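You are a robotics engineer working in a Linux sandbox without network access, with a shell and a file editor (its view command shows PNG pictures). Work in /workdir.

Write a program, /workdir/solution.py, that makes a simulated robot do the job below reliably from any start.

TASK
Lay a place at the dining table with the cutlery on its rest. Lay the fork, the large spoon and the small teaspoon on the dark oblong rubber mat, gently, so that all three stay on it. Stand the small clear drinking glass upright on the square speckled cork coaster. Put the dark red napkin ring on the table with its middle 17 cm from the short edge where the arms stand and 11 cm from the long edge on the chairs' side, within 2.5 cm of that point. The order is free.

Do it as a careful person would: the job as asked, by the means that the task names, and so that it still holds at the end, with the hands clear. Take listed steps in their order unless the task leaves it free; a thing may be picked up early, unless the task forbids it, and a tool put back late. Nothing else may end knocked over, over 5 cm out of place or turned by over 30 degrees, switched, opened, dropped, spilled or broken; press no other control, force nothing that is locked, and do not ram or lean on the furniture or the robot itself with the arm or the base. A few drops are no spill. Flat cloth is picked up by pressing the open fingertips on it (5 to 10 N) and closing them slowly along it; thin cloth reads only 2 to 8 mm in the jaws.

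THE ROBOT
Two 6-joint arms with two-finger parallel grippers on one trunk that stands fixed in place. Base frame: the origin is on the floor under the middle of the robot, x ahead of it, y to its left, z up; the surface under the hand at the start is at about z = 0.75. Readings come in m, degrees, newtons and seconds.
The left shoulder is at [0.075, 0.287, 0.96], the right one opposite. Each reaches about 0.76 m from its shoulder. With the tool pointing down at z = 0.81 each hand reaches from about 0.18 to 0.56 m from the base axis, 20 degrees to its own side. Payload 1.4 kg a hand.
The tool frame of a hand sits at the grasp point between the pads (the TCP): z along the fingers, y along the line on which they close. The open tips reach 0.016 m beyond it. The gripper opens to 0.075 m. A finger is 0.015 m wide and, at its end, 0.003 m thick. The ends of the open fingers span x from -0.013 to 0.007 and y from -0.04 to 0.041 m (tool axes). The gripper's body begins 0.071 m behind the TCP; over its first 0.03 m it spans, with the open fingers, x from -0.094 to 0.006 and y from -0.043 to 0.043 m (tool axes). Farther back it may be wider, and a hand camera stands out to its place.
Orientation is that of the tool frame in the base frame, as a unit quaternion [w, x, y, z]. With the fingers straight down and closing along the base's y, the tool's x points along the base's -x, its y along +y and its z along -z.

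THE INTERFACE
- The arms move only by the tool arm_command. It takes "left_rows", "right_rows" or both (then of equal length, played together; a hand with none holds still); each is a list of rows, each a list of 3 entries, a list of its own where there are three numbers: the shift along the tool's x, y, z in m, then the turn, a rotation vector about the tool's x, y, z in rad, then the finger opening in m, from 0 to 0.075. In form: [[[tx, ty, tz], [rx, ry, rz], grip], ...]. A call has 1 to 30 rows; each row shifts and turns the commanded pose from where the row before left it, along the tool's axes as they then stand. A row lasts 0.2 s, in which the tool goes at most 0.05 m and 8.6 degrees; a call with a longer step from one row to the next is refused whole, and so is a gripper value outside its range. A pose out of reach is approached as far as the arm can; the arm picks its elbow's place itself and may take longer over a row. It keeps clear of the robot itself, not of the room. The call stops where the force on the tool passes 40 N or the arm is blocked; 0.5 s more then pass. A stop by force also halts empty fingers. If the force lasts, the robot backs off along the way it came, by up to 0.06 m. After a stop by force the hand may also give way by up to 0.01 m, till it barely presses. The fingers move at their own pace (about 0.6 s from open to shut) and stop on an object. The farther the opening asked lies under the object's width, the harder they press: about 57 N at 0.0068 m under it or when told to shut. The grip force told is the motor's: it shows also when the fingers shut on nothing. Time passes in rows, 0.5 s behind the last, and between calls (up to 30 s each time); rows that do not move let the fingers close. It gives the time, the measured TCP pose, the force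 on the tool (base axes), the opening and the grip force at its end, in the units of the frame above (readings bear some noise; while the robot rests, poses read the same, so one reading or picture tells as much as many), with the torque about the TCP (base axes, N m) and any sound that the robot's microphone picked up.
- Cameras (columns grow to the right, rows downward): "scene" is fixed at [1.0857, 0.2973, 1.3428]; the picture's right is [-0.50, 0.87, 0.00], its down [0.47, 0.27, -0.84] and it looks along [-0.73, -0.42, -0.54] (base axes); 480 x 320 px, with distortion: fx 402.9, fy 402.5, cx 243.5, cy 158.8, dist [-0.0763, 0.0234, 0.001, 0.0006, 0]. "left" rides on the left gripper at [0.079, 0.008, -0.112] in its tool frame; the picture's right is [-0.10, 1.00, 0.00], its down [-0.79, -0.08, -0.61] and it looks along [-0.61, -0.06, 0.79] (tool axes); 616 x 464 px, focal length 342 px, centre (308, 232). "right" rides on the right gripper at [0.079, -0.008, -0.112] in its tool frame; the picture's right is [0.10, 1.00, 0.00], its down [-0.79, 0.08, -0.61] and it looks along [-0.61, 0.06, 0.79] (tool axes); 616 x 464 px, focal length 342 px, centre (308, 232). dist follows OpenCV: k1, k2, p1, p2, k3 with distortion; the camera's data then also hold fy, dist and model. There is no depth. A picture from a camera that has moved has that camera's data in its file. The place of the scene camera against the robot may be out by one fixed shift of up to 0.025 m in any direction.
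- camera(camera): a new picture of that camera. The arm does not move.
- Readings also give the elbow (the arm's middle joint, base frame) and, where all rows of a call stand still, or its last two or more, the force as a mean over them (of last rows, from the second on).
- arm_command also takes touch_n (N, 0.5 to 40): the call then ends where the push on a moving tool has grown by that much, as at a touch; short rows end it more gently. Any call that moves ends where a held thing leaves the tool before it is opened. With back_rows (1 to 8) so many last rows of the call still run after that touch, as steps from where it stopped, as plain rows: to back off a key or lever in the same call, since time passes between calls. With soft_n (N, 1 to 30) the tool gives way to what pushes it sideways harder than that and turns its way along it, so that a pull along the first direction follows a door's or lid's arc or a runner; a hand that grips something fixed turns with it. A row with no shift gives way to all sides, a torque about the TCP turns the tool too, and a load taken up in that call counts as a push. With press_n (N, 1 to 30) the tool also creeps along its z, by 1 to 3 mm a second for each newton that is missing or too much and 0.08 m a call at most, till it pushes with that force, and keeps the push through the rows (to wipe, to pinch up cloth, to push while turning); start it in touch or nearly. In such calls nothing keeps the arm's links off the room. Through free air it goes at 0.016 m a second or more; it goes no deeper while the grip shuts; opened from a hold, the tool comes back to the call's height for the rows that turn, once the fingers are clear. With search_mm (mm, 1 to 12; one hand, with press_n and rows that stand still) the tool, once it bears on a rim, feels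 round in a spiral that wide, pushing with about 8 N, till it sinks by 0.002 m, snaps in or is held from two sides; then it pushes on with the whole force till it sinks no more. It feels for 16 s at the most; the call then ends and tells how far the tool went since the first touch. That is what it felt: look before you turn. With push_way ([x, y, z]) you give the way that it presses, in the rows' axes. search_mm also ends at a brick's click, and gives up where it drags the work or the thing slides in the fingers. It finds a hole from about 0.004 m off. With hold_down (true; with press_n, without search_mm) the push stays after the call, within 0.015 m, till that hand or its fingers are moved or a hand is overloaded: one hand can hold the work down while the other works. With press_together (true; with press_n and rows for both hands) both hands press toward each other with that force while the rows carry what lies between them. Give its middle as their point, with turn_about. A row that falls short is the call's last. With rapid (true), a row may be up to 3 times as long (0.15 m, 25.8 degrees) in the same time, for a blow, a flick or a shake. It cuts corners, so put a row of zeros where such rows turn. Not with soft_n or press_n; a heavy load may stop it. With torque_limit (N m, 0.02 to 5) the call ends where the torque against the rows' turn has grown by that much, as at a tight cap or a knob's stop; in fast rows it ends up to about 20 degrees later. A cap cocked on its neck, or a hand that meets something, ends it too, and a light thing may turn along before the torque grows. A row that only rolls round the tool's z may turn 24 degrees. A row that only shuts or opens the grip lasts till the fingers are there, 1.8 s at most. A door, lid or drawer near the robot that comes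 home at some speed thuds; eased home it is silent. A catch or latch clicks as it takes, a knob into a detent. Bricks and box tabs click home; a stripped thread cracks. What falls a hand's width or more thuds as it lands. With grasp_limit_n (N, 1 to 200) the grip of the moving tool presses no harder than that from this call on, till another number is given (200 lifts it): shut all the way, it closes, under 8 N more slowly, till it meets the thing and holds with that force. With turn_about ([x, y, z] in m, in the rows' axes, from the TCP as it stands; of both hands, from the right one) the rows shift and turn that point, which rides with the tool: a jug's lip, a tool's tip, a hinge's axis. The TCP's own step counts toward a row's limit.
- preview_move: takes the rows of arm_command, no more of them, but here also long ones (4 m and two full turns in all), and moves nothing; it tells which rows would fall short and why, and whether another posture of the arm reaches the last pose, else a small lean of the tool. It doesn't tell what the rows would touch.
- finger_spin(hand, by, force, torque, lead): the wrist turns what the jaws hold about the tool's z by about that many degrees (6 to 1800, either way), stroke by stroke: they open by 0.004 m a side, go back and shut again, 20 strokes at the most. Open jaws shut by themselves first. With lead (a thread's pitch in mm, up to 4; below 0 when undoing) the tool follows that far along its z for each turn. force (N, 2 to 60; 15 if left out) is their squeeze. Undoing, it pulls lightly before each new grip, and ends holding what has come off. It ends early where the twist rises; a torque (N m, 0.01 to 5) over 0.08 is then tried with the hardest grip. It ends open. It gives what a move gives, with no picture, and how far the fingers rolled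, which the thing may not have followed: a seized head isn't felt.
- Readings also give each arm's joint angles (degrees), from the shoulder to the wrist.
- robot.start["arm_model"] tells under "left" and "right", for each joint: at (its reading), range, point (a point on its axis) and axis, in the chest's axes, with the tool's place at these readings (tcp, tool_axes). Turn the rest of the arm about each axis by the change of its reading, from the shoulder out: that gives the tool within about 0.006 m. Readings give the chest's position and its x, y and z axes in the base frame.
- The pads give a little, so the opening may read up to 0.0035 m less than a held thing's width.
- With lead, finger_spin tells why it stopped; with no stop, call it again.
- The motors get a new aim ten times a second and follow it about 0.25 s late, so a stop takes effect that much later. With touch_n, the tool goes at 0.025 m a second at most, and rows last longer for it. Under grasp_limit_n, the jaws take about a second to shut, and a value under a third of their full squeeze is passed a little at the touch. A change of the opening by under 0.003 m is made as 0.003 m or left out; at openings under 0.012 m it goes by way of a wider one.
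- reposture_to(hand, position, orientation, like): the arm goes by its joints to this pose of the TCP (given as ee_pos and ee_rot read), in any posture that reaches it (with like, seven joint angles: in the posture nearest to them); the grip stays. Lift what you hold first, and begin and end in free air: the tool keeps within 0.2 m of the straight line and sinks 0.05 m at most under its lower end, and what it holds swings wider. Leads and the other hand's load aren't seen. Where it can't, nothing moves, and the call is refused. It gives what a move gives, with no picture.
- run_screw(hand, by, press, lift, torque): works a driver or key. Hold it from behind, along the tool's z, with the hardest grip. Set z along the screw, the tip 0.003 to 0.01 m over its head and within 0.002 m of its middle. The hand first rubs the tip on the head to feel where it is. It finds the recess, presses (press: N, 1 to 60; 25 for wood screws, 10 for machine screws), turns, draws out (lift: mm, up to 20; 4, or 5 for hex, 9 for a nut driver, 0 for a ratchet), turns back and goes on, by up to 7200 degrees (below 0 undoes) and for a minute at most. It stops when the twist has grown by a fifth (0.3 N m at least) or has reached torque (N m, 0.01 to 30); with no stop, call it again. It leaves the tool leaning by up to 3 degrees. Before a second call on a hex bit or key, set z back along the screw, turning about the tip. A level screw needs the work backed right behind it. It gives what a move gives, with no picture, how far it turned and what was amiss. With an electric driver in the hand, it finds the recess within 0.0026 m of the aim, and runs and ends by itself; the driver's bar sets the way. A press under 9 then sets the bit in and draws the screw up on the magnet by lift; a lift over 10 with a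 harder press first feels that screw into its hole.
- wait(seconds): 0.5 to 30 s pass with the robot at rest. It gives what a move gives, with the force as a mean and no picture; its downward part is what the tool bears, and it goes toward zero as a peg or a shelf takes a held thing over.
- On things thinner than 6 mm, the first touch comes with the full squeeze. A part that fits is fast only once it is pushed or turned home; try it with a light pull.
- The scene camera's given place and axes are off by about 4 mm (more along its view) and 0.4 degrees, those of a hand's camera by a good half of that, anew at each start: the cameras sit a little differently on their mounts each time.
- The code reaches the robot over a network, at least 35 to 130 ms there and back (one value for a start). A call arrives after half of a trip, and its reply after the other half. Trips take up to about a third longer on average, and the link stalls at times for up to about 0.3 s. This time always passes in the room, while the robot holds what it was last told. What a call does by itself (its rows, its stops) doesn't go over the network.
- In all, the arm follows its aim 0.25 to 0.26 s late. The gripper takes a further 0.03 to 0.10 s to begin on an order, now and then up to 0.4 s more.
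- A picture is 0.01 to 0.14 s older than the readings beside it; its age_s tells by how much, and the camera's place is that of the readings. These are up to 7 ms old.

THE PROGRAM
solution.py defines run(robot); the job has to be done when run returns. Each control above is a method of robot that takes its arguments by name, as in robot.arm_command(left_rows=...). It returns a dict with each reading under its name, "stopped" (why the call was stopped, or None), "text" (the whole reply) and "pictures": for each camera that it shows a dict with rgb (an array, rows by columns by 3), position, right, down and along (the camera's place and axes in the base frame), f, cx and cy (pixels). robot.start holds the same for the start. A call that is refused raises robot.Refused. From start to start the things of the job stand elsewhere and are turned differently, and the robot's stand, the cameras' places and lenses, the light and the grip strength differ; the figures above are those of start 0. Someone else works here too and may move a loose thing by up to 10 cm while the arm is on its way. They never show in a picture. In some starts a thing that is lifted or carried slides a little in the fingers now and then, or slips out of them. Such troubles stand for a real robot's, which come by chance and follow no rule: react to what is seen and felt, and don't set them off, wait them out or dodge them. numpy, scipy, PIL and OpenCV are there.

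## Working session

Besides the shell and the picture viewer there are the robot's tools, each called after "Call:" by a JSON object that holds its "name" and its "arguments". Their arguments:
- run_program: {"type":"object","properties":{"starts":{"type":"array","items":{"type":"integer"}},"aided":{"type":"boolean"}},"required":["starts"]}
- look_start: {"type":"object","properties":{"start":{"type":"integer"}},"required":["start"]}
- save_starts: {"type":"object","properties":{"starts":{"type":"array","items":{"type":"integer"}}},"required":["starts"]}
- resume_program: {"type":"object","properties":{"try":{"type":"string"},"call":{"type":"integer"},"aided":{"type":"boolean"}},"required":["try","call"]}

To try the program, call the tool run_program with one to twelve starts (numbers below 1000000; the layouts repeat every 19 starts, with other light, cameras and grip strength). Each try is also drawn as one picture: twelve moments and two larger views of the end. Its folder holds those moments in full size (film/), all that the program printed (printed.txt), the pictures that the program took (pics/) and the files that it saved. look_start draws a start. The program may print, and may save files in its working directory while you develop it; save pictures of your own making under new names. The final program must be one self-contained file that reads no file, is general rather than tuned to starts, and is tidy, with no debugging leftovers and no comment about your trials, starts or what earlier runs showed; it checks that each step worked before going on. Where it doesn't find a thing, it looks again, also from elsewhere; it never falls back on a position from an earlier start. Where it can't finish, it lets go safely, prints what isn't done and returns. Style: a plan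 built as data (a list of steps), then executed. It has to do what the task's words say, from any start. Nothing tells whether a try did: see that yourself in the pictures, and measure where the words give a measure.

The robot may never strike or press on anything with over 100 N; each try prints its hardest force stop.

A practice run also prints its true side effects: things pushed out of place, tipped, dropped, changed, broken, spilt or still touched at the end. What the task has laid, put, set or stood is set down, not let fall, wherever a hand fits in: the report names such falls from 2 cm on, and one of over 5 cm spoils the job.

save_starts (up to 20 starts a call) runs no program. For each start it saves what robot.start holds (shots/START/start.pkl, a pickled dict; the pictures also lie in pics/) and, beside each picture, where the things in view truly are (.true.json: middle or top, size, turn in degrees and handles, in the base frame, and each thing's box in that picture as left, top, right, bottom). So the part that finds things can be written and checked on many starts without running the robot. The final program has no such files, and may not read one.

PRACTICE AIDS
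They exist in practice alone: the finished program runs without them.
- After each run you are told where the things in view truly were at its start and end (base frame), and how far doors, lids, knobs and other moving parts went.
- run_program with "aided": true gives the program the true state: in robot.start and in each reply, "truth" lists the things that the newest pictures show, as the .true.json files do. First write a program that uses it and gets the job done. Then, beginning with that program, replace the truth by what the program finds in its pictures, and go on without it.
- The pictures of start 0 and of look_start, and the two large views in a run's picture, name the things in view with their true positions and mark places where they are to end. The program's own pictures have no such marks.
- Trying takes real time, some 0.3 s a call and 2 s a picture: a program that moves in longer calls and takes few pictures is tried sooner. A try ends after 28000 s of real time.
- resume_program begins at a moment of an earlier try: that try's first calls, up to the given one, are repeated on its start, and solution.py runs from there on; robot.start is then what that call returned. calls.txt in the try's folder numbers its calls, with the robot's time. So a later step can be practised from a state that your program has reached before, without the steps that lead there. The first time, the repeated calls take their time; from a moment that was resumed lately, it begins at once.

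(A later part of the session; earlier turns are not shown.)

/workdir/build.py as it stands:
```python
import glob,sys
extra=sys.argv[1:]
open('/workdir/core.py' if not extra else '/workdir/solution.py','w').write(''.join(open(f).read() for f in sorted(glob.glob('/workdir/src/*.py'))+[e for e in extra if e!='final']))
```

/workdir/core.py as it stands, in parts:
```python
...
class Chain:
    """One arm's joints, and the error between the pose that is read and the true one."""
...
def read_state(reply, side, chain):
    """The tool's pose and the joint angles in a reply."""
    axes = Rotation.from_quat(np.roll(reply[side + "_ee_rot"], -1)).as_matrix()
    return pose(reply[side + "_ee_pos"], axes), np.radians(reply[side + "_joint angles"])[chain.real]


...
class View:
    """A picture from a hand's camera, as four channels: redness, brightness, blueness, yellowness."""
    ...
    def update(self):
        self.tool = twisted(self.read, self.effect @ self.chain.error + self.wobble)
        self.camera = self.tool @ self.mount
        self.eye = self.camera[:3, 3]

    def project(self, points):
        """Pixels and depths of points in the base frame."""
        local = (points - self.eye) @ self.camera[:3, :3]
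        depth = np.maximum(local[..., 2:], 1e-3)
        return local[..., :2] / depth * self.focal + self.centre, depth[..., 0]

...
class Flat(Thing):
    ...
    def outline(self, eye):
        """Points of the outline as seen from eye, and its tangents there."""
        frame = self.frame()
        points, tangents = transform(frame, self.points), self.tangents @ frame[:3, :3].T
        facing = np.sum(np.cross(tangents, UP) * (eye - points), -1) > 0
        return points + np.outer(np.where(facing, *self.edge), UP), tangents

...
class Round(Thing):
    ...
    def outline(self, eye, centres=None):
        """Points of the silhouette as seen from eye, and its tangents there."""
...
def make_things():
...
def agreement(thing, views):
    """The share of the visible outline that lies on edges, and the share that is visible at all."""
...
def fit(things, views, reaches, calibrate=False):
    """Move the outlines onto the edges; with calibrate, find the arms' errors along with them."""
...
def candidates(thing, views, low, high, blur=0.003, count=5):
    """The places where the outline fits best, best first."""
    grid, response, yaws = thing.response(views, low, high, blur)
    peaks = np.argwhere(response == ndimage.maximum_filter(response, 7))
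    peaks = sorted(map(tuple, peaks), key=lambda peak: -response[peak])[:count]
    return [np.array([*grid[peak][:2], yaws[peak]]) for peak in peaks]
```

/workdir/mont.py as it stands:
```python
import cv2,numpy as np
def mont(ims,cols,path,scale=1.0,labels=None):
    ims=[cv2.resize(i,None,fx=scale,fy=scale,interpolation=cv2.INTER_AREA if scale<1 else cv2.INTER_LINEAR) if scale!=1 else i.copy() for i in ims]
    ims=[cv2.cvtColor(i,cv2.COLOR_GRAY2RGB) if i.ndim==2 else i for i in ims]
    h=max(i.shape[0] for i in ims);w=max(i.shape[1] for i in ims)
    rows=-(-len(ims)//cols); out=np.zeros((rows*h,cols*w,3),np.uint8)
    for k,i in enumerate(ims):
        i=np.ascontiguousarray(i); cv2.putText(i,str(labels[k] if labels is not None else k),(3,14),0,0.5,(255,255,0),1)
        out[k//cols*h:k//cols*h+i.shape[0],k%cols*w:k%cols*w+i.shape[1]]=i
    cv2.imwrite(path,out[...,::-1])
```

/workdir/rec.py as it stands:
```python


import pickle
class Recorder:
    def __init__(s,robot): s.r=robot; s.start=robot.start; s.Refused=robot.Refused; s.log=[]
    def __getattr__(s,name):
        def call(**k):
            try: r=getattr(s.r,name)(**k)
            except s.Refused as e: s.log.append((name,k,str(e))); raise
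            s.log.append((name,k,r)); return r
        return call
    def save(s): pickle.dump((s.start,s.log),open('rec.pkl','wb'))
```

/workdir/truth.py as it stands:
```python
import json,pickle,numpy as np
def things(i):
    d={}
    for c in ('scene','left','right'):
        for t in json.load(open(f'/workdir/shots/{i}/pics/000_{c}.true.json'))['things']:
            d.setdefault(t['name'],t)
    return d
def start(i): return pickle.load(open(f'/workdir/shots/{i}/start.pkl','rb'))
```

Call:
{"name": "run_program", "arguments": {"starts": [21,26,31,33,34,36,51]}}

```text
start 21: the program ran to its end; ended at 43 s after 37 calls; force stops 0; side effects: none; picture: runs/005_start21/film.png
truly, at the start (base frame, m): table fork middle [0.4, -0.07, 0.752], turned -180.0 degrees; drip mat middle [0.42, 0.03, 0.756], turned 90.0 degrees; table spoon middle [0.4, -0.13, 0.753], turned -180.0 degrees; teaspoon middle [0.45, 0.13, 0.752], turned -180.0 degrees; napkin ring middle [0.468, 0.284, 0.765], turned -155.0 degrees; left table setting top [0.57, -0.08, 0.75], turned 90.0 degrees; juice glass middle [0.644, 0.054, 0.793], turned 47.0 degrees; coaster middle [0.298, 0.152, 0.753], turned -7.0 degrees; vitamin tablet middle [0.34, 0.33, 0.757], turned 0.0 degrees; vitamin tablet middle [0.32, 0.33, 0.757], turned 0.0 degrees; vitamin dish middle [0.32, 0.33, 0.757], turned 0.0 degrees; vitamin tablet middle [0.3, 0.33, 0.757], turned 0.0 degrees; mon lid middle [0.39, 0.427, 0.772], turned to -0.0 degrees (shut 0.0, open 110.0); tue lid middle [0.42, 0.427, 0.772], turned to -0.0 degrees (shut 0.0, open 110.0); wed lid middle [0.45, 0.427, 0.772], turned to -0.0 degrees (shut 0.0, open 110.0); salt shaker middle [0.6, 0.3, 0.792], turned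 0.0 degrees
truly, at the end (base frame, m): table fork middle [0.4, -0.07, 0.752], turned -180.0 degrees; drip mat middle [0.42, 0.03, 0.756], turned 90.0 degrees; table spoon middle [0.4, -0.13, 0.753], turned -180.0 degrees; teaspoon middle [0.45, 0.13, 0.752], turned -180.0 degrees; napkin ring middle [0.468, 0.284, 0.765], turned -155.0 degrees; left table setting top [0.57, -0.08, 0.75], turned 90.0 degrees; juice glass middle [0.644, 0.054, 0.793], turned 47.0 degrees; coaster middle [0.298, 0.152, 0.753], turned -7.0 degrees; vitamin tablet middle [0.3, 0.33, 0.757], turned 0.0 degrees; vitamin tablet middle [0.32, 0.33, 0.757], turned 0.0 degrees; vitamin dish middle [0.32, 0.33, 0.757], turned 0.0 degrees; vitamin tablet middle [0.34, 0.33, 0.757], turned 0.0 degrees; mon lid middle [0.39, 0.427, 0.772], turned to -0.0 degrees (shut 0.0, open 110.0); tue lid middle [0.42, 0.427, 0.772], turned to -0.0 degrees (shut 0.0, open 110.0); wed lid middle [0.45, 0.427, 0.772], turned to -0.0 degrees (shut 0.0, open 110.0); thu lid middle [0.48, 0.427, 0.772], turned to -0.0 degrees (shut 0.0, open 110.0)
truly, parts that move: mon lid turns from 0 (shut) to 110 (open) degrees: -0 at the start, -0 to -0 on the way, -0 at the end; tue lid turns from 0 (shut) to 110 (open) degrees: -0 at the start, -0 to -0 on the way, -0 at the end; wed lid turns from 0 (shut) to 110 (open) degrees: -0 at the start, -0 to -0 on the way, -0 at the end; thu lid turns from 0 (shut) to 110 (open) degrees: -0 at the start, -0 to -0 on the way, -0 at the end; fri lid turns from 0 (shut) to 110 (open) degrees: -0 at the start, -0 to -0 on the way, -0 at the end; sat lid turns from 0 (shut) to 110 (open) degrees: -0 at the start, -0 to -0 on the way, -0 at the end

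start 26: the program ran to its end; ended at 44 s after 37 calls; force stops 0; side effects: none; picture: runs/005_start26/film.png
truly, at the start (base frame, m): table fork middle [0.4, -0.17, 0.752], turned -180.0 degrees; drip mat middle [0.42, -0.07, 0.756], turned 90.0 degrees; table spoon middle [0.4, -0.23, 0.753], turned 180.0 degrees; teaspoon middle [0.475, 0.046, 0.752], turned 9.0 degrees; napkin ring middle [0.414, 0.127, 0.765], turned -106.0 degrees; left table setting top [0.57, -0.18, 0.75], turned 90.0 degrees; juice glass middle [0.498, 0.122, 0.793], turned 77.0 degrees; coaster middle [0.326, 0.119, 0.753], turned 5.0 degrees; vitamin tablet middle [0.34, 0.23, 0.757], turned 0.0 degrees; vitamin tablet middle [0.32, 0.23, 0.757], turned 0.0 degrees; vitamin dish middle [0.32, 0.23, 0.757], turned 0.0 degrees; mon lid middle [0.39, 0.326, 0.772], turned to -0.0 degrees (shut 0.0, open 110.0); tue lid middle [0.42, 0.326, 0.772], turned to -0.0 degrees (shut 0.0, open 110.0); wed lid middle [0.45, 0.326, 0.772], turned to -0.0 degrees (shut 0.0, open 110.0); thu lid middle [0.48, 0.326, 0.772], turned to -0.0 degrees (shut 0.0, open 110.0); vitamin organizer middle [0.48, 0.33, 0.76], turned 0.0 degrees
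truly, at the end (base frame, m): table fork middle [0.4, -0.17, 0.752], turned -180.0 degrees; drip mat middle [0.42, -0.07, 0.756], turned 90.0 degrees; table spoon middle [0.4, -0.23, 0.753], turned 180.0 degrees; teaspoon middle [0.475, 0.046, 0.752], turned 9.0 degrees; napkin ring middle [0.414, 0.127, 0.765], turned -106.0 degrees; left table setting top [0.57, -0.18, 0.75], turned 90.0 degrees; juice glass middle [0.498, 0.122, 0.793], turned 77.0 degrees; coaster middle [0.326, 0.119, 0.753], turned 5.0 degrees; vitamin tablet middle [0.3, 0.23, 0.757], turned 0.0 degrees; vitamin tablet middle [0.32, 0.23, 0.757], turned 0.0 degrees; vitamin dish middle [0.32, 0.23, 0.757], turned 0.0 degrees; mon lid middle [0.39, 0.326, 0.772], turned to -0.0 degrees (shut 0.0, open 110.0); vitamin tablet middle [0.34, 0.23, 0.757], turned 0.0 degrees; tue lid middle [0.42, 0.326, 0.772], turned to -0.0 degrees (shut 0.0, open 110.0); wed lid middle [0.45, 0.326, 0.772], turned to -0.0 degrees (shut 0.0, open 110.0); thu lid middle [0.48, 0.326, 0.772], turned to -0.0 degrees (shut 0.0, open 110.0)
truly, parts that move: mon lid turns from 0 (shut) to 110 (open) degrees: -0 at the start, -0 to -0 on the way, -0 at the end; tue lid turns from 0 (shut) to 110 (open) degrees: -0 at the start, -0 to -0 on the way, -0 at the end; wed lid turns from 0 (shut) to 110 (open) degrees: -0 at the start, -0 to -0 on the way, -0 at the end; thu lid turns from 0 (shut) to 110 (open) degrees: -0 at the start, -0 to -0 on the way, -0 at the end; fri lid turns from 0 (shut) to 110 (open) degrees: -0 at the start, -0 to -0 on the way, -0 at the end; sat lid turns from 0 (shut) to 110 (open) degrees: -0 at the start, -0 to -0 on the way, -0 at the end; sun lid turns from 0 (shut) to 110 (open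) degrees: -0 at the start, -0 to -0 on the way, -0 at the end

start 31: the program ran to its end; ended at 44 s after 37 calls; force stops 0; side effects: none; picture: runs/005_start31/film.png
truly, at the start (base frame, m): table fork middle [0.35, -0.12, 0.752], turned -180.0 degrees; drip mat middle [0.37, -0.02, 0.756], turned 90.0 degrees; table spoon middle [0.35, -0.18, 0.753], turned 180.0 degrees; teaspoon middle [0.426, 0.078, 0.752], turned 1.0 degrees; napkin ring middle [0.47, 0.137, 0.765], turned 21.0 degrees; left table setting top [0.52, -0.13, 0.75], turned 90.0 degrees; juice glass middle [0.55, 0.116, 0.793], turned 83.0 degrees; coaster middle [0.248, 0.142, 0.753], turned 71.0 degrees; vitamin tablet middle [0.29, 0.28, 0.757], turned 0.0 degrees; vitamin tablet middle [0.27, 0.28, 0.757], turned 0.0 degrees; vitamin dish middle [0.27, 0.28, 0.757], turned 0.0 degrees; salt shaker middle [0.55, 0.25, 0.792], turned 0.0 degrees; mon lid middle [0.34, 0.376, 0.772], turned to -0.0 degrees (shut 0.0, open 110.0); tue lid middle [0.37, 0.376, 0.772], turned to -0.0 degrees (shut 0.0, open 110.0); wed lid middle [0.4, 0.376, 0.772], turned to -0.0 degrees (shut 0.0, open 110.0); thu lid middle [0.43, 0.376, 0.772], turned to -0.0 degrees (shut 0.0, open 110.0)
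truly, at the end (base frame, m): table fork middle [0.35, -0.12, 0.752], turned -180.0 degrees; drip mat middle [0.37, -0.02, 0.756], turned 90.0 degrees; table spoon middle [0.35, -0.18, 0.753], turned 180.0 degrees; teaspoon middle [0.426, 0.078, 0.752], turned 1.0 degrees; napkin ring middle [0.47, 0.137, 0.765], turned 21.0 degrees; left table setting top [0.52, -0.13, 0.75], turned 90.0 degrees; juice glass middle [0.55, 0.116, 0.793], turned 83.0 degrees; coaster middle [0.248, 0.142, 0.753], turned 71.0 degrees; vitamin tablet middle [0.27, 0.28, 0.757], turned 0.0 degrees; vitamin tablet middle [0.25, 0.28, 0.757], turned 0.0 degrees; vitamin tablet middle [0.29, 0.28, 0.757], turned 0.0 degrees; vitamin dish middle [0.27, 0.28, 0.757], turned 0.0 degrees; mon lid middle [0.34, 0.376, 0.772], turned to -0.0 degrees (shut 0.0, open 110.0); tue lid middle [0.37, 0.376, 0.772], turned to -0.0 degrees (shut 0.0, open 110.0); wed lid middle [0.4, 0.376, 0.772], turned to -0.0 degrees (shut 0.0, open 110.0); thu lid middle [0.43, 0.376, 0.772], turned to -0.0 degrees (shut 0.0, open 110.0)
truly, parts that move: mon lid turns from 0 (shut) to 110 (open) degrees: -0 at the start, -0 to -0 on the way, -0 at the end; tue lid turns from 0 (shut) to 110 (open) degrees: -0 at the start, -0 to -0 on the way, -0 at the end; wed lid turns from 0 (shut) to 110 (open) degrees: -0 at the start, -0 to -0 on the way, -0 at the end; thu lid turns from 0 (shut) to 110 (open) degrees: -0 at the start, -0 to -0 on the way, -0 at the end; fri lid turns from 0 (shut) to 110 (open) degrees: -0 at the start, -0 to -0 on the way, -0 at the end; sat lid turns from 0 (shut) to 110 (open) degrees: -0 at the start, -0 to -0 on the way, -0 at the end; sun lid turns from 0 (shut) to 110 (open)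 degrees: -0 at the start, -0 to -0 on the way, -0 at the end

start 33: the program ran to its end; ended at 44 s after 37 calls; force stops 0; side effects: none; picture: runs/005_start33/film.png
truly, at the start (base frame, m): table fork middle [0.35, -0.07, 0.752], turned -180.0 degrees; drip mat middle [0.37, 0.03, 0.756], turned 90.0 degrees; table spoon middle [0.35, -0.13, 0.753], turned 180.0 degrees; teaspoon middle [0.487, 0.174, 0.752], turned 44.0 degrees; napkin ring middle [0.4, 0.332, 0.765], turned -55.0 degrees; left table setting top [0.52, -0.08, 0.75], turned 90.0 degrees; juice glass middle [0.601, 0.151, 0.793], turned 100.0 degrees; coaster middle [0.298, 0.225, 0.753], turned 15.0 degrees; vitamin tablet middle [0.29, 0.33, 0.757], turned 0.0 degrees; vitamin tablet middle [0.27, 0.33, 0.757], turned 0.0 degrees; vitamin dish middle [0.27, 0.33, 0.757], turned 0.0 degrees; vitamin tablet middle [0.25, 0.33, 0.757], turned 0.0 degrees; mon lid middle [0.34, 0.426, 0.772], turned to -0.0 degrees (shut 0.0, open 110.0); tue lid middle [0.37, 0.426, 0.772], turned to -0.0 degrees (shut 0.0, open 110.0); wed lid middle [0.4, 0.426, 0.772], turned to -0.0 degrees (shut 0.0, open 110.0); thu lid middle [0.43, 0.426, 0.772], turned to -0.0 degrees (shut 0.0, open 110.0)
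truly, at the end (base frame, m): table fork middle [0.35, -0.07, 0.752], turned -180.0 degrees; drip mat middle [0.37, 0.03, 0.756], turned 90.0 degrees; table spoon middle [0.35, -0.13, 0.753], turned 180.0 degrees; teaspoon middle [0.487, 0.174, 0.752], turned 44.0 degrees; napkin ring middle [0.4, 0.332, 0.765], turned -55.0 degrees; left table setting top [0.52, -0.08, 0.75], turned 90.0 degrees; juice glass middle [0.601, 0.151, 0.793], turned 100.0 degrees; coaster middle [0.298, 0.225, 0.753], turned 15.0 degrees; vitamin tablet middle [0.27, 0.33, 0.757], turned 0.0 degrees; vitamin tablet middle [0.25, 0.33, 0.757], turned 0.0 degrees; vitamin tablet middle [0.29, 0.33, 0.757], turned 0.0 degrees; vitamin dish middle [0.27, 0.33, 0.757], turned 0.0 degrees; mon lid middle [0.34, 0.426, 0.772], turned to -0.0 degrees (shut 0.0, open 110.0); tue lid middle [0.37, 0.426, 0.772], turned to -0.0 degrees (shut 0.0, open 110.0); wed lid middle [0.4, 0.426, 0.772], turned to -0.0 degrees (shut 0.0, open 110.0); thu lid middle [0.43, 0.426, 0.772], turned to -0.0 degrees (shut 0.0, open 110.0)
truly, parts that move: mon lid turns from 0 (shut) to 110 (open) degrees: -0 at the start, -0 to -0 on the way, -0 at the end; tue lid turns from 0 (shut) to 110 (open) degrees: -0 at the start, -0 to -0 on the way, -0 at the end; wed lid turns from 0 (shut) to 110 (open) degrees: -0 at the start, -0 to -0 on the way, -0 at the end; thu lid turns from 0 (shut) to 110 (open) degrees: -0 at the start, -0 to -0 on the way, -0 at the end; fri lid turns from 0 (shut) to 110 (open) degrees: -0 at the start, -0 to -0 on the way, -0 at the end; sat lid turns from 0 (shut) to 110 (open) degrees: -0 at the start, -0 to -0 on the way, -0 at the end; sun lid turns from 0 (shut) to 110 (open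) degrees: -0 at the start, -0 to -0 on the way, -0 at the end

start 34: the program ran to its end; ended at 45 s after 37 calls; force stops 0; side effects: none; picture: runs/005_start34/film.png
truly, at the start (base frame, m): table fork middle [0.45, -0.12, 0.752], turned -180.0 degrees; drip mat middle [0.47, -0.02, 0.756], turned 90.0 degrees; table spoon middle [0.45, -0.18, 0.753], turned 180.0 degrees; teaspoon middle [0.5, 0.08, 0.752], turned 180.0 degrees; napkin ring middle [0.571, 0.19, 0.765], turned 53.0 degrees; left table setting top [0.62, -0.13, 0.75], turned 90.0 degrees; juice glass middle [0.696, 0.132, 0.793], turned 107.0 degrees; coaster middle [0.354, 0.129, 0.753], turned 141.0 degrees; vitamin tablet middle [0.35, 0.28, 0.757], turned 0.0 degrees; vitamin tablet middle [0.37, 0.28, 0.757], turned 0.0 degrees; vitamin dish middle [0.37, 0.28, 0.757], turned 0.0 degrees; vitamin tablet middle [0.39, 0.28, 0.757], turned 0.0 degrees; mon lid middle [0.44, 0.376, 0.772], turned to -0.0 degrees (shut 0.0, open 110.0); tue lid middle [0.47, 0.376, 0.772], turned to -0.0 degrees (shut 0.0, open 110.0); wed lid middle [0.5, 0.376, 0.772], turned to -0.0 degrees (shut 0.0, open 110.0); thu lid middle [0.53, 0.376, 0.772], turned to -0.0 degrees (shut 0.0, open 110.0)
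truly, at the end (base frame, m): table fork middle [0.45, -0.12, 0.752], turned -180.0 degrees; drip mat middle [0.47, -0.02, 0.756], turned 90.0 degrees; table spoon middle [0.45, -0.18, 0.753], turned 180.0 degrees; teaspoon middle [0.5, 0.08, 0.752], turned 180.0 degrees; napkin ring middle [0.571, 0.19, 0.765], turned 53.0 degrees; left table setting top [0.62, -0.13, 0.75], turned 90.0 degrees; juice glass middle [0.696, 0.132, 0.793], turned 107.0 degrees; coaster middle [0.354, 0.129, 0.753], turned 141.0 degrees; vitamin tablet middle [0.35, 0.28, 0.757], turned 0.0 degrees; vitamin tablet middle [0.37, 0.28, 0.757], turned 0.0 degrees; vitamin dish middle [0.37, 0.28, 0.757], turned 0.0 degrees; vitamin tablet middle [0.39, 0.28, 0.757], turned 0.0 degrees; mon lid middle [0.44, 0.376, 0.772], turned to -0.0 degrees (shut 0.0, open 110.0); tue lid middle [0.47, 0.376, 0.772], turned to -0.0 degrees (shut 0.0, open 110.0); wed lid middle [0.5, 0.376, 0.772], turned to -0.0 degrees (shut 0.0, open 110.0); thu lid middle [0.53, 0.376, 0.772], turned to -0.0 degrees (shut 0.0, open 110.0)
truly, parts that move: mon lid turns from 0 (shut) to 110 (open) degrees: -0 at the start, -0 to -0 on the way, -0 at the end; tue lid turns from 0 (shut) to 110 (open) degrees: -0 at the start, -0 to -0 on the way, -0 at the end; wed lid turns from 0 (shut) to 110 (open) degrees: -0 at the start, -0 to -0 on the way, -0 at the end; thu lid turns from 0 (shut) to 110 (open) degrees: -0 at the start, -0 to -0 on the way, -0 at the end; fri lid turns from 0 (shut) to 110 (open) degrees: -0 at the start, -0 to -0 on the way, -0 at the end; sat lid turns from 0 (shut) to 110 (open) degrees: -0 at the start, -0 to -0 on the way, -0 at the end

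start 36: the program ran to its end; ended at 44 s after 37 calls; force stops 0; side effects: none; picture: runs/005_start36/film.png
truly, at the start (base frame, m): table fork middle [0.4, -0.07, 0.752], turned -180.0 degrees; drip mat middle [0.42, 0.03, 0.756], turned 90.0 degrees; table spoon middle [0.4, -0.13, 0.753], turned 180.0 degrees; teaspoon middle [0.5, 0.203, 0.752], turned -36.0 degrees; napkin ring middle [0.361, 0.262, 0.765], turned 97.0 degrees; left table setting top [0.57, -0.08, 0.75], turned 90.0 degrees; juice glass middle [0.697, 0.176, 0.793], turned 84.0 degrees; coaster middle [0.282, 0.164, 0.753], turned 97.0 degrees; vitamin tablet middle [0.32, 0.33, 0.757], turned 0.0 degrees; vitamin tablet middle [0.34, 0.33, 0.757], turned 0.0 degrees; vitamin dish middle [0.32, 0.33, 0.757], turned 0.0 degrees; vitamin tablet middle [0.3, 0.33, 0.757], turned 0.0 degrees; mon lid middle [0.39, 0.426, 0.772], turned to -0.0 degrees (shut 0.0, open 110.0); tue lid middle [0.42, 0.426, 0.772], turned to -0.0 degrees (shut 0.0, open 110.0); wed lid middle [0.45, 0.426, 0.772], turned to -0.0 degrees (shut 0.0, open 110.0); thu lid middle [0.48, 0.426, 0.772], turned to -0.0 degrees (shut 0.0, open 110.0)
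truly, at the end (base frame, m): table fork middle [0.4, -0.07, 0.752], turned -180.0 degrees; drip mat middle [0.42, 0.03, 0.756], turned 90.0 degrees; table spoon middle [0.4, -0.13, 0.753], turned 180.0 degrees; teaspoon middle [0.5, 0.203, 0.752], turned -36.0 degrees; napkin ring middle [0.361, 0.262, 0.765], turned 97.0 degrees; left table setting top [0.57, -0.08, 0.75], turned 90.0 degrees; juice glass middle [0.697, 0.176, 0.793], turned 84.0 degrees; coaster middle [0.282, 0.164, 0.753], turned 97.0 degrees; vitamin tablet middle [0.3, 0.33, 0.757], turned 0.0 degrees; vitamin tablet middle [0.32, 0.33, 0.757], turned 0.0 degrees; vitamin dish middle [0.32, 0.33, 0.757], turned 0.0 degrees; vitamin tablet middle [0.34, 0.33, 0.757], turned 0.0 degrees; mon lid middle [0.39, 0.426, 0.772], turned to -0.0 degrees (shut 0.0, open 110.0); tue lid middle [0.42, 0.426, 0.772], turned to -0.0 degrees (shut 0.0, open 110.0); wed lid middle [0.45, 0.426, 0.772], turned to -0.0 degrees (shut 0.0, open 110.0); thu lid middle [0.48, 0.426, 0.772], turned to -0.0 degrees (shut 0.0, open 110.0)
truly, parts that move: mon lid turns from 0 (shut) to 110 (open) degrees: -0 at the start, -0 to -0 on the way, -0 at the end; tue lid turns from 0 (shut) to 110 (open) degrees: -0 at the start, -0 to -0 on the way, -0 at the end; wed lid turns from 0 (shut) to 110 (open) degrees: -0 at the start, -0 to -0 on the way, -0 at the end; thu lid turns from 0 (shut) to 110 (open) degrees: -0 at the start, -0 to -0 on the way, -0 at the end; fri lid turns from 0 (shut) to 110 (open) degrees: -0 at the start, -0 to -0 on the way, -0 at the end; sat lid turns from 0 (shut) to 110 (open) degrees: -0 at the start, -0 to -0 on the way, -0 at the end

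start 51: the program ran to its end; ended at 44 s after 37 calls; force stops 0; side effects: none; picture: runs/005_start51/film.png
truly, at the start (base frame, m): table fork middle [0.4, -0.07, 0.752], turned -180.0 degrees; drip mat middle [0.42, 0.03, 0.756], turned 90.0 degrees; table spoon middle [0.4, -0.13, 0.753], turned 180.0 degrees; teaspoon middle [0.489, 0.135, 0.752], turned 9.0 degrees; napkin ring middle [0.476, 0.223, 0.765], turned 168.0 degrees; left table setting top [0.57, -0.08, 0.75], turned 90.0 degrees; juice glass middle [0.701, 0.141, 0.793], turned -76.0 degrees; coaster middle [0.329, 0.221, 0.753], turned -72.0 degrees; vitamin tablet middle [0.34, 0.33, 0.757], turned 0.0 degrees; vitamin tablet middle [0.32, 0.33, 0.757], turned 0.0 degrees; vitamin dish middle [0.32, 0.33, 0.757], turned 0.0 degrees; mon lid middle [0.39, 0.426, 0.772], turned to -0.0 degrees (shut 0.0, open 110.0); salt shaker middle [0.6, 0.3, 0.792], turned 0.0 degrees; tue lid middle [0.42, 0.426, 0.772], turned to -0.0 degrees (shut 0.0, open 110.0); wed lid middle [0.45, 0.426, 0.772], turned to -0.0 degrees (shut 0.0, open 110.0); thu lid middle [0.48, 0.426, 0.772], turned to -0.0 degrees (shut 0.0, open 110.0)
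truly, at the end (base frame, m): table fork middle [0.4, -0.07, 0.752], turned -180.0 degrees; drip mat middle [0.42, 0.03, 0.756], turned 90.0 degrees; table spoon middle [0.4, -0.13, 0.753], turned 180.0 degrees; teaspoon middle [0.489, 0.135, 0.752], turned 9.0 degrees; napkin ring middle [0.476, 0.223, 0.765], turned 168.0 degrees; left table setting top [0.57, -0.08, 0.75], turned 90.0 degrees; juice glass middle [0.701, 0.141, 0.793], turned -76.0 degrees; coaster middle [0.329, 0.221, 0.753], turned -72.0 degrees; vitamin tablet middle [0.3, 0.33, 0.757], turned 0.0 degrees; vitamin tablet middle [0.32, 0.33, 0.757], turned 0.0 degrees; vitamin dish middle [0.32, 0.33, 0.757], turned 0.0 degrees; vitamin tablet middle [0.34, 0.33, 0.757], turned 0.0 degrees; mon lid middle [0.39, 0.426, 0.772], turned to -0.0 degrees (shut 0.0, open 110.0); tue lid middle [0.42, 0.426, 0.772], turned to -0.0 degrees (shut 0.0, open 110.0); wed lid middle [0.45, 0.426, 0.772], turned to -0.0 degrees (shut 0.0, open 110.0); thu lid middle [0.48, 0.426, 0.772], turned to -0.0 degrees (shut 0.0, open 110.0)
truly, parts that move: mon lid turns from 0 (shut) to 110 (open) degrees: -0 at the start, -0 to -0 on the way, -0 at the end; tue lid turns from 0 (shut) to 110 (open) degrees: -0 at the start, -0 to -0 on the way, -0 at the end; wed lid turns from 0 (shut) to 110 (open) degrees: -0 at the start, -0 to -0 on the way, -0 at the end; thu lid turns from 0 (shut) to 110 (open) degrees: -0 at the start, -0 to -0 on the way, -0 at the end; fri lid turns from 0 (shut) to 110 (open) degrees: -0 at the start, -0 to -0 on the way, -0 at the end; sat lid turns from 0 (shut) to 110 (open) degrees: -0 at the start, -0 to -0 on the way, -0 at the end
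```

```bash
cd /workdir
cat > dev.py <<'E'
import pickle,time,sys,re,glob
import core as C
from core import *
from mont import *
from truth import things as true_things
np.set_printoptions(precision=1,suppress=True,linewidth=170)
NAMES={'mat':'drip mat','coaster':'coaster','spoon':'table spoon','fork':'table fork','teaspoon':'teaspoon','ring':'napkin ring','glass':'juice glass'}
def truth(n):
    d=true_things(n%19);o={k:np.array([*d[v]['centre'][:2],np.radians(d[v]['yaw'])]) for k,v in NAMES.items()}
    o['table']=np.array([o['mat'][0]-.17,o['mat'][1]-.29,0]);o['mat'][2]=0
    return o
def load(run,chains=None):
    start,log=pickle.load(open(f'/workdir/runs/{run}/rec.pkl','rb'));ch=chains or {s:Chain(start,s) for s in ('left','right')};views=[];last=start
    for i,(name,k,r) in enumerate(log):
        if isinstance(r,str): continue
        if 'left_ee_pos' in r: last=r
        if name=='camera' and k['camera']!='scene':
            s=k['camera'];v=View(r['pictures'][s],ch[s],*read_state(last,s,ch[s]),last[s+'_grip_width']);v.rgb=r['pictures'][s]['rgb'];v.side=s;v.call=i;views.append(v)
    return start,ch,views,int(re.search(r'start(\d+)',run).group(1))
def draw(v,ths):
    im=v.rgb.copy()
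    for t in ths:
        if t.place is None: continue
        for u in v.project(t.outline(v.eye)[0])[0]:
            if abs(u).max()<2000: cv2.circle(im,(int(u[0]*16),int(u[1]*16)),10,(0,255,0),-1,cv2.LINE_AA,4)
    return im
E
cat > t9.py <<'E'
from dev import *
LOW,HIGH=(0.12,-0.45),(0.85,0.5)
for run in sorted(glob.glob('runs/005*')):
    run=run[5:];start,ch,views,n=load(run);T=make_things();tr=truth(n);t0=time.time()
    mat=T['mat'];good=[];info=[]
    for v in views:
        v.chain.error=np.zeros(12);v.update()
        mat.place=candidates(mat,[v],LOW,HIGH,0.008,1)[0]
        fit([mat],[v],(0.03,0.02,0.012,0.006,0.004),True)
        a,s=agreement(mat,[v]);info.append('%.2f/%.2f'%(a,s));good.append((a*s,v,mat.place,v.chain.error))
    print(run,*info,round(time.time()-t0,1))
    if n==33: mont([v.rgb for v in views],4,'v/a.png',0.7)
E
python3 build.py; python3 t9.py
```

```text
005_start21 1.00/0.65 0.43/0.80 1.00/0.79 0.99/0.48 0.71/0.60 0.98/0.78 1.00/0.95 0.76/1.00 0.80/0.60 0.77/0.71 0.74/0.88 0.47/0.59 1.9
005_start26 1.00/1.00 0.49/1.00 1.00/0.74 0.97/0.64 0.98/0.73 0.29/0.84 1.00/0.91 0.80/0.60 0.87/0.75 0.94/0.53 0.92/1.00 0.47/0.69 1.8
005_start31 0.99/1.00 0.99/0.62 1.00/0.54 0.43/1.00 0.90/0.53 0.99/0.57 1.00/0.77 0.83/0.97 0.40/0.88 0.81/0.57 0.91/0.78 0.88/0.54 1.8
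005_start33 1.00/0.78 0.99/0.54 1.00/0.69 0.42/1.00 0.64/0.61 0.99/0.73 1.00/1.00 0.87/1.00 0.37/0.73 0.85/0.68 0.82/0.79 0.94/0.57 2.0
005_start34 1.00/0.69 0.59/0.80 1.00/0.97 1.00/0.68 0.99/0.72 1.00/0.57 1.00/0.99 0.87/0.77 0.88/0.79 0.44/0.82 0.88/0.87 0.39/0.88 1.7
005_start36 0.99/0.68 0.29/0.92 1.00/0.83 0.97/0.53 0.78/0.60 0.97/0.75 1.00/0.88 0.74/0.92 0.77/0.64 0.77/0.66 0.75/0.82 0.60/0.52 1.7
005_start51 0.99/0.68 0.44/0.82 1.00/0.85 0.99/0.54 0.75/0.58 0.98/0.73 0.99/0.91 0.79/1.00 0.82/0.59 0.81/0.72 0.75/0.87 0.50/0.62 1.7
```

View /workdir/v/a.png

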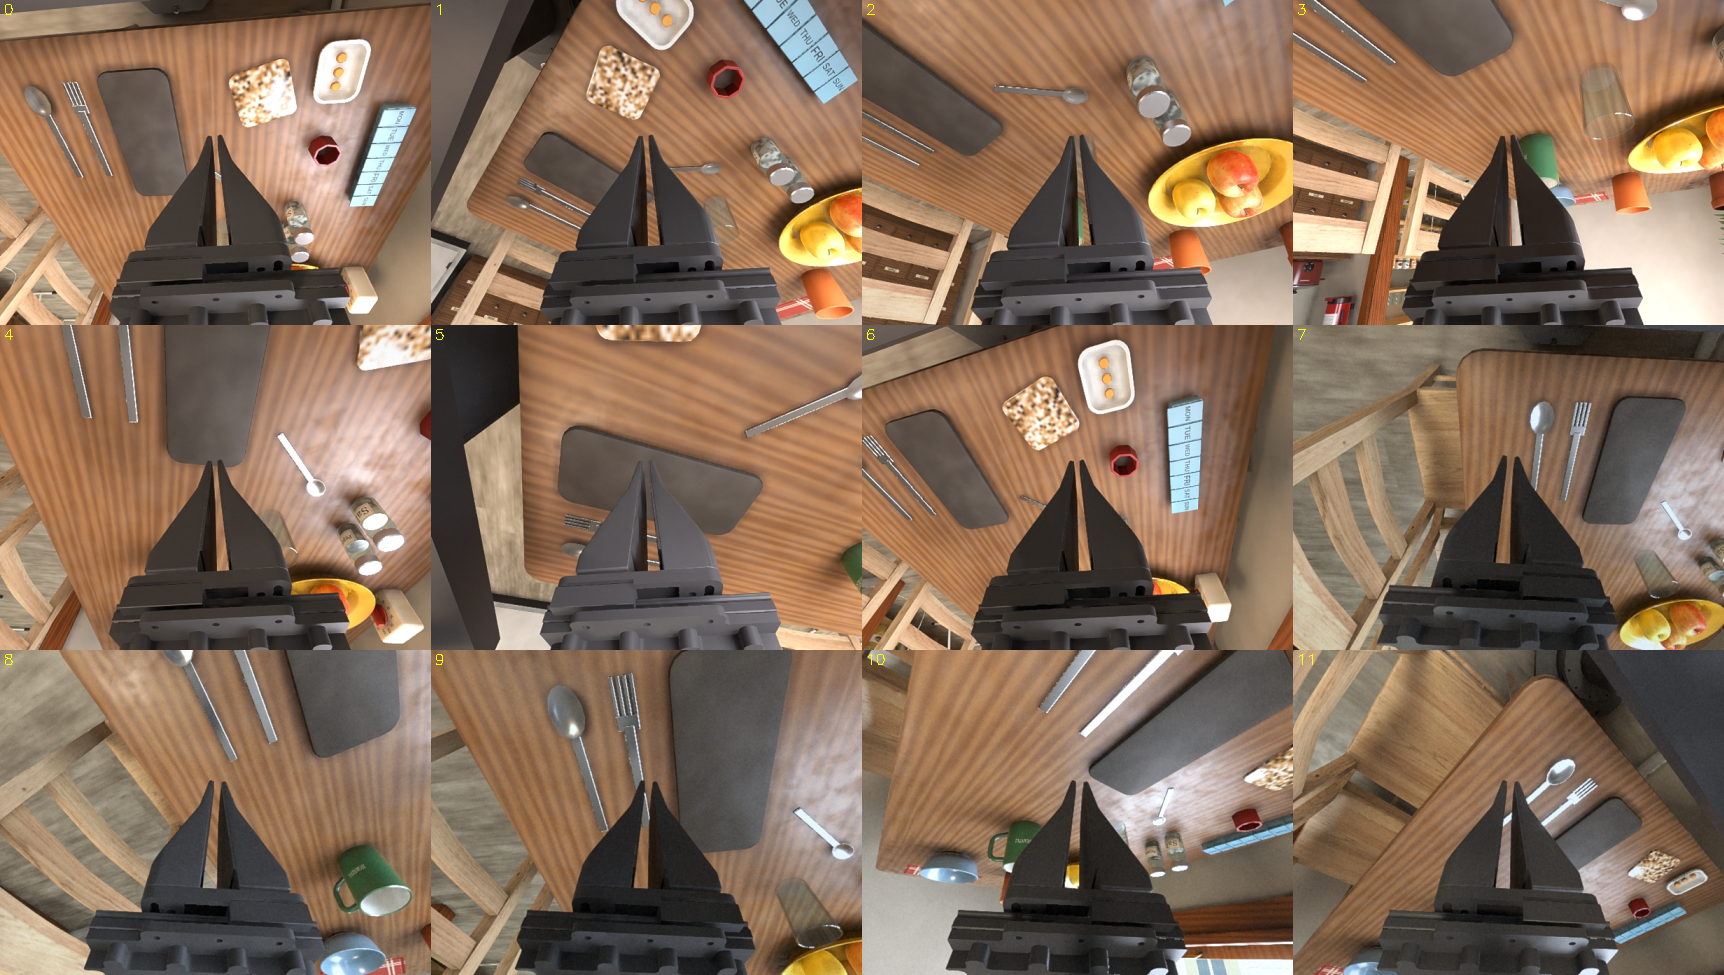

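```bash
cd /workdir && ls && cat src/a_head.py src/b_kin.py
```

```text
build.py
core.py
dev.py
fitbox.py
kin0.py
mont.py
old
pics
rec.py
runs
shots
solution.py
src
start0
t2.py
t5.py
t8.py
t9.py
truth.py
v
x_survey.py
"""Lay a place: cutlery on the mat, the glass on the coaster, the napkin ring at its spot.

The hands first survey the table. The outlines in these pictures give both the places of the things
and the error of each arm's readings. Then every step of PLAN is done, looked at, and redone if need be.
"""
from dataclasses import dataclass, field

import cv2
import numpy as np
from scipy import ndimage
from scipy.spatial.transform import Rotation

TABLE_Z = 0.75
UP = np.array([0.0, 0.0, 1.0])
FULL_OPENING = 0.075
TIP = np.array([0.004, 0.0, 0.016])       # the fingertips in the tool frame


class Trouble(Exception):
    """A move or a check did not come out as it should."""


# ---------------------------------------------------------------- poses (4 x 4, single or stacked)

def turn(rotvec):
    rotvec = np.asarray(rotvec, float)
    return Rotation.from_rotvec(rotvec.reshape(-1, 3)).as_matrix().reshape(rotvec.shape + (3,))


def rotvec(axes):
    return Rotation.from_matrix(axes.reshape(-1, 3, 3)).as_rotvec().reshape(axes.shape[:-1])


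def pose(position, axes):
    position = np.asarray(position, float)
    result = np.zeros(np.broadcast_shapes(position.shape[:-1], axes.shape[:-2]) + (4, 4))
    result[..., :3, :3], result[..., :3, 3], result[..., 3, 3] = axes, position, 1
    return result


def hand_axes(yaw, tilt):
    """Fingers down, then leaning forward by tilt about their closing line, then turned by yaw."""
    return turn(np.multiply.outer(yaw, UP)) @ turn(np.multiply.outer(np.pi - tilt, [0, 1, 0]))


def shifted(frame, shift):
    return pose(frame[..., :3, 3] + shift, frame[..., :3, :3])


def twisted(frame, twist):
    """The pose shifted by twist[:3] and turned in place by twist[3:], both in base axes."""
    return pose(frame[..., :3, 3] + twist[..., :3], turn(twist[..., 3:]) @ frame[..., :3, :3])


def twist_between(start, end):
    spin = rotvec(end[..., :3, :3] @ np.swapaxes(start[..., :3, :3], -1, -2))
    return np.concatenate([end[..., :3, 3] - start[..., :3, 3], spin], -1)


def transform(frame, points):
    return points @ np.swapaxes(frame[..., :3, :3], -1, -2) + frame[..., None, :3, 3]


def line(start, end, step=0.01):
    """Poses from start (left out) to end, at most step metres and 4 degrees a centimetre apart."""
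    twist = twist_between(start, end)
    length = max(np.linalg.norm(twist[:3]), np.degrees(np.linalg.norm(twist[3:])) / 400)
    count = max(1, int(np.ceil(length / step)))
    return twisted(start, np.outer(np.arange(1, count + 1) / count, twist))


def heading(angle):
    return np.stack([np.cos(angle), np.sin(angle), np.zeros_like(angle)], -1)


def wrap(angle, period=2 * np.pi):
    return (angle + period / 2) % period - period / 2


def unit(vectors):
    return vectors / np.maximum(np.linalg.norm(vectors, axis=-1, keepdims=True), 1e-12)


# ---------------------------------------------------------------- the hand's shape

FINGER_SECTIONS = [(0.016, -0.004, 0.003), (-0.005, -0.015, 0.008), (-0.030, -0.038, 0.015),
                   (-0.060, -0.088, 0.025), (-0.082, -0.094, 0.025)]      # tool z, far x, thickness
PALM = [(-0.094, 0.008), (-0.050, 0.050), (-0.105, -0.064)]
WRIST = [(-0.076, -0.012), (-0.032, 0.032), (-0.200, -0.105)]
CAMERA = [(0.066, 0.108), (-0.028, 0.028), (-0.145, -0.103)]


def box_points(spans, count=2):
    return np.stack(np.meshgrid(*[np.linspace(*span, count) for span in spans]), -1).reshape(-1, 3)


def finger_sections(opening):
    """The corners of both fingers' cross-sections in the tool frame: [finger, section, corner, xyz]."""
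    return np.array([[[(x, sign * (opening / 2 + y), z) for x in (far, 0.008) for y in (0, thickness)]
                      for z, far, thickness in FINGER_SECTIONS] for sign in (-1, 1)])


# ---------------------------------------------------------------- kinematics

class Chain:
    """One arm's joints, and the error between the pose that is read and the true one."""

    ERROR_SPREAD = np.r_[np.radians([0.7, 1, 1, 2, 2, 2]), [0.003] * 3, np.radians([2.5] * 3)]

    def __init__(self, start, side):
        model = start["arm_model"][side]
        chest = pose(start["chest position"], np.array(start["chest axes"]).T)
        self.real = [i for i, axis in enumerate(model["axis"]) if any(axis)]
        self.rest = np.radians(model["at"])[self.real]
        self.limits = np.radians(model["range"])[self.real]
        self.points = transform(chest, np.array(model["point"])[self.real])
        self.axes = unit(np.array(model["axis"])[self.real] @ chest[:3, :3].T)
        self.tool = chest @ pose(model["tcp"], turn(rotvec(np.array(model["tool_axes"]).T)))
        self.error = np.zeros(12)       # joint offsets, then a shift and a turn in the tool's axes

    def forward(self, joints):
        """The tool's pose and its Jacobian."""
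        link = np.broadcast_to(np.eye(4), joints.shape[:-1] + (4, 4))
        axes, points = [], []
        for i, (axis, point) in enumerate(zip(self.axes, self.points)):
            axes.append(link[..., :3, :3] @ axis)
            points.append(link[..., :3, :3] @ point + link[..., :3, 3])
            spin = turn(np.multiply.outer(joints[..., i] - self.rest[i], axis))
            link = link @ pose(point - spin @ point, spin)
        tool, axes, points = link @ self.tool, np.stack(axes, -2), np.stack(points, -2)
        jacobian = np.concatenate([np.cross(axes, tool[..., None, :3, 3] - points), axes], -1)
        return tool, np.swapaxes(jacobian, -1, -2)

    def inverse(self, tools):
        """Joint angles for these poses, and how far (rad) they stay from their ends; below 0 if out of reach."""
        wrist = transform(tools, np.linalg.inv(self.tool)[None, :3] @ np.r_[self.points[5], 1])[..., 0, :]
        bearing = [np.arctan2(p[..., 1] - self.points[0, 1], p[..., 0] - self.points[0, 0])
                   for p in (wrist, self.points[5])]
        joints = np.zeros(tools.shape[:-2] + (6,)) + np.radians([0, 25, 95, 45, 90, 0])
        joints[..., 0] = self.rest[0] + (bearing[0] - bearing[1]) * self.axes[0, 2]
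        scale = np.array([1, 1, 1, 0.2, 0.2, 0.2])
        for _ in range(18):
            reached, jacobian = self.forward(joints)
            miss, jacobian = twist_between(reached, tools) * scale, jacobian * scale[:, None]
            if np.abs(miss).max() < 1e-4:
                break
            flipped = np.swapaxes(jacobian, -1, -2)
            step = np.linalg.solve(flipped @ jacobian + 2e-5 * np.eye(6), flipped @ miss[..., None])[..., 0]
            joints = joints + step / np.maximum(1, np.abs(step).max(-1, keepdims=True) / 0.5)
            joints[..., 2] = np.maximum(joints[..., 2], np.radians(20))
        slack = np.minimum(joints - self.limits[:, 0], self.limits[:, 1] - joints).min(-1)
        slack = np.minimum(slack, (joints[..., 2] - np.radians(24)) / 2)
        return joints, np.where(np.abs(miss).max(-1) < 1e-3, slack, -1.0)

    def error_effect(self, joints):
        """The matrix that turns self.error into a twist of the tool."""
        tool, jacobian = self.forward(joints)
        mount = np.zeros_like(jacobian)
        mount[..., :3, :3] = mount[..., 3:, 3:] = tool[..., :3, :3]
        return np.concatenate([jacobian, mount], -1)

    def true_pose(self, read, joints):
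        return twisted(read, self.error_effect(joints) @ self.error)

    def solve(self, tools):
        """For true poses: the poses that have to be read there, the joint angles and their slack."""
        joints, slack = self.inverse(tools)
        for _ in range(2):
            read = twisted(tools, -self.error_effect(joints) @ self.error)
            joints, slack = self.inverse(read)
        return read, joints, slack


def read_state(reply, side, chain):
    """The tool's pose and the joint angles in a reply."""
    axes = Rotation.from_quat(np.roll(reply[side + "_ee_rot"], -1)).as_matrix()
    return pose(reply[side + "_ee_pos"], axes), np.radians(reply[side + "_joint angles"])[chain.real]
```

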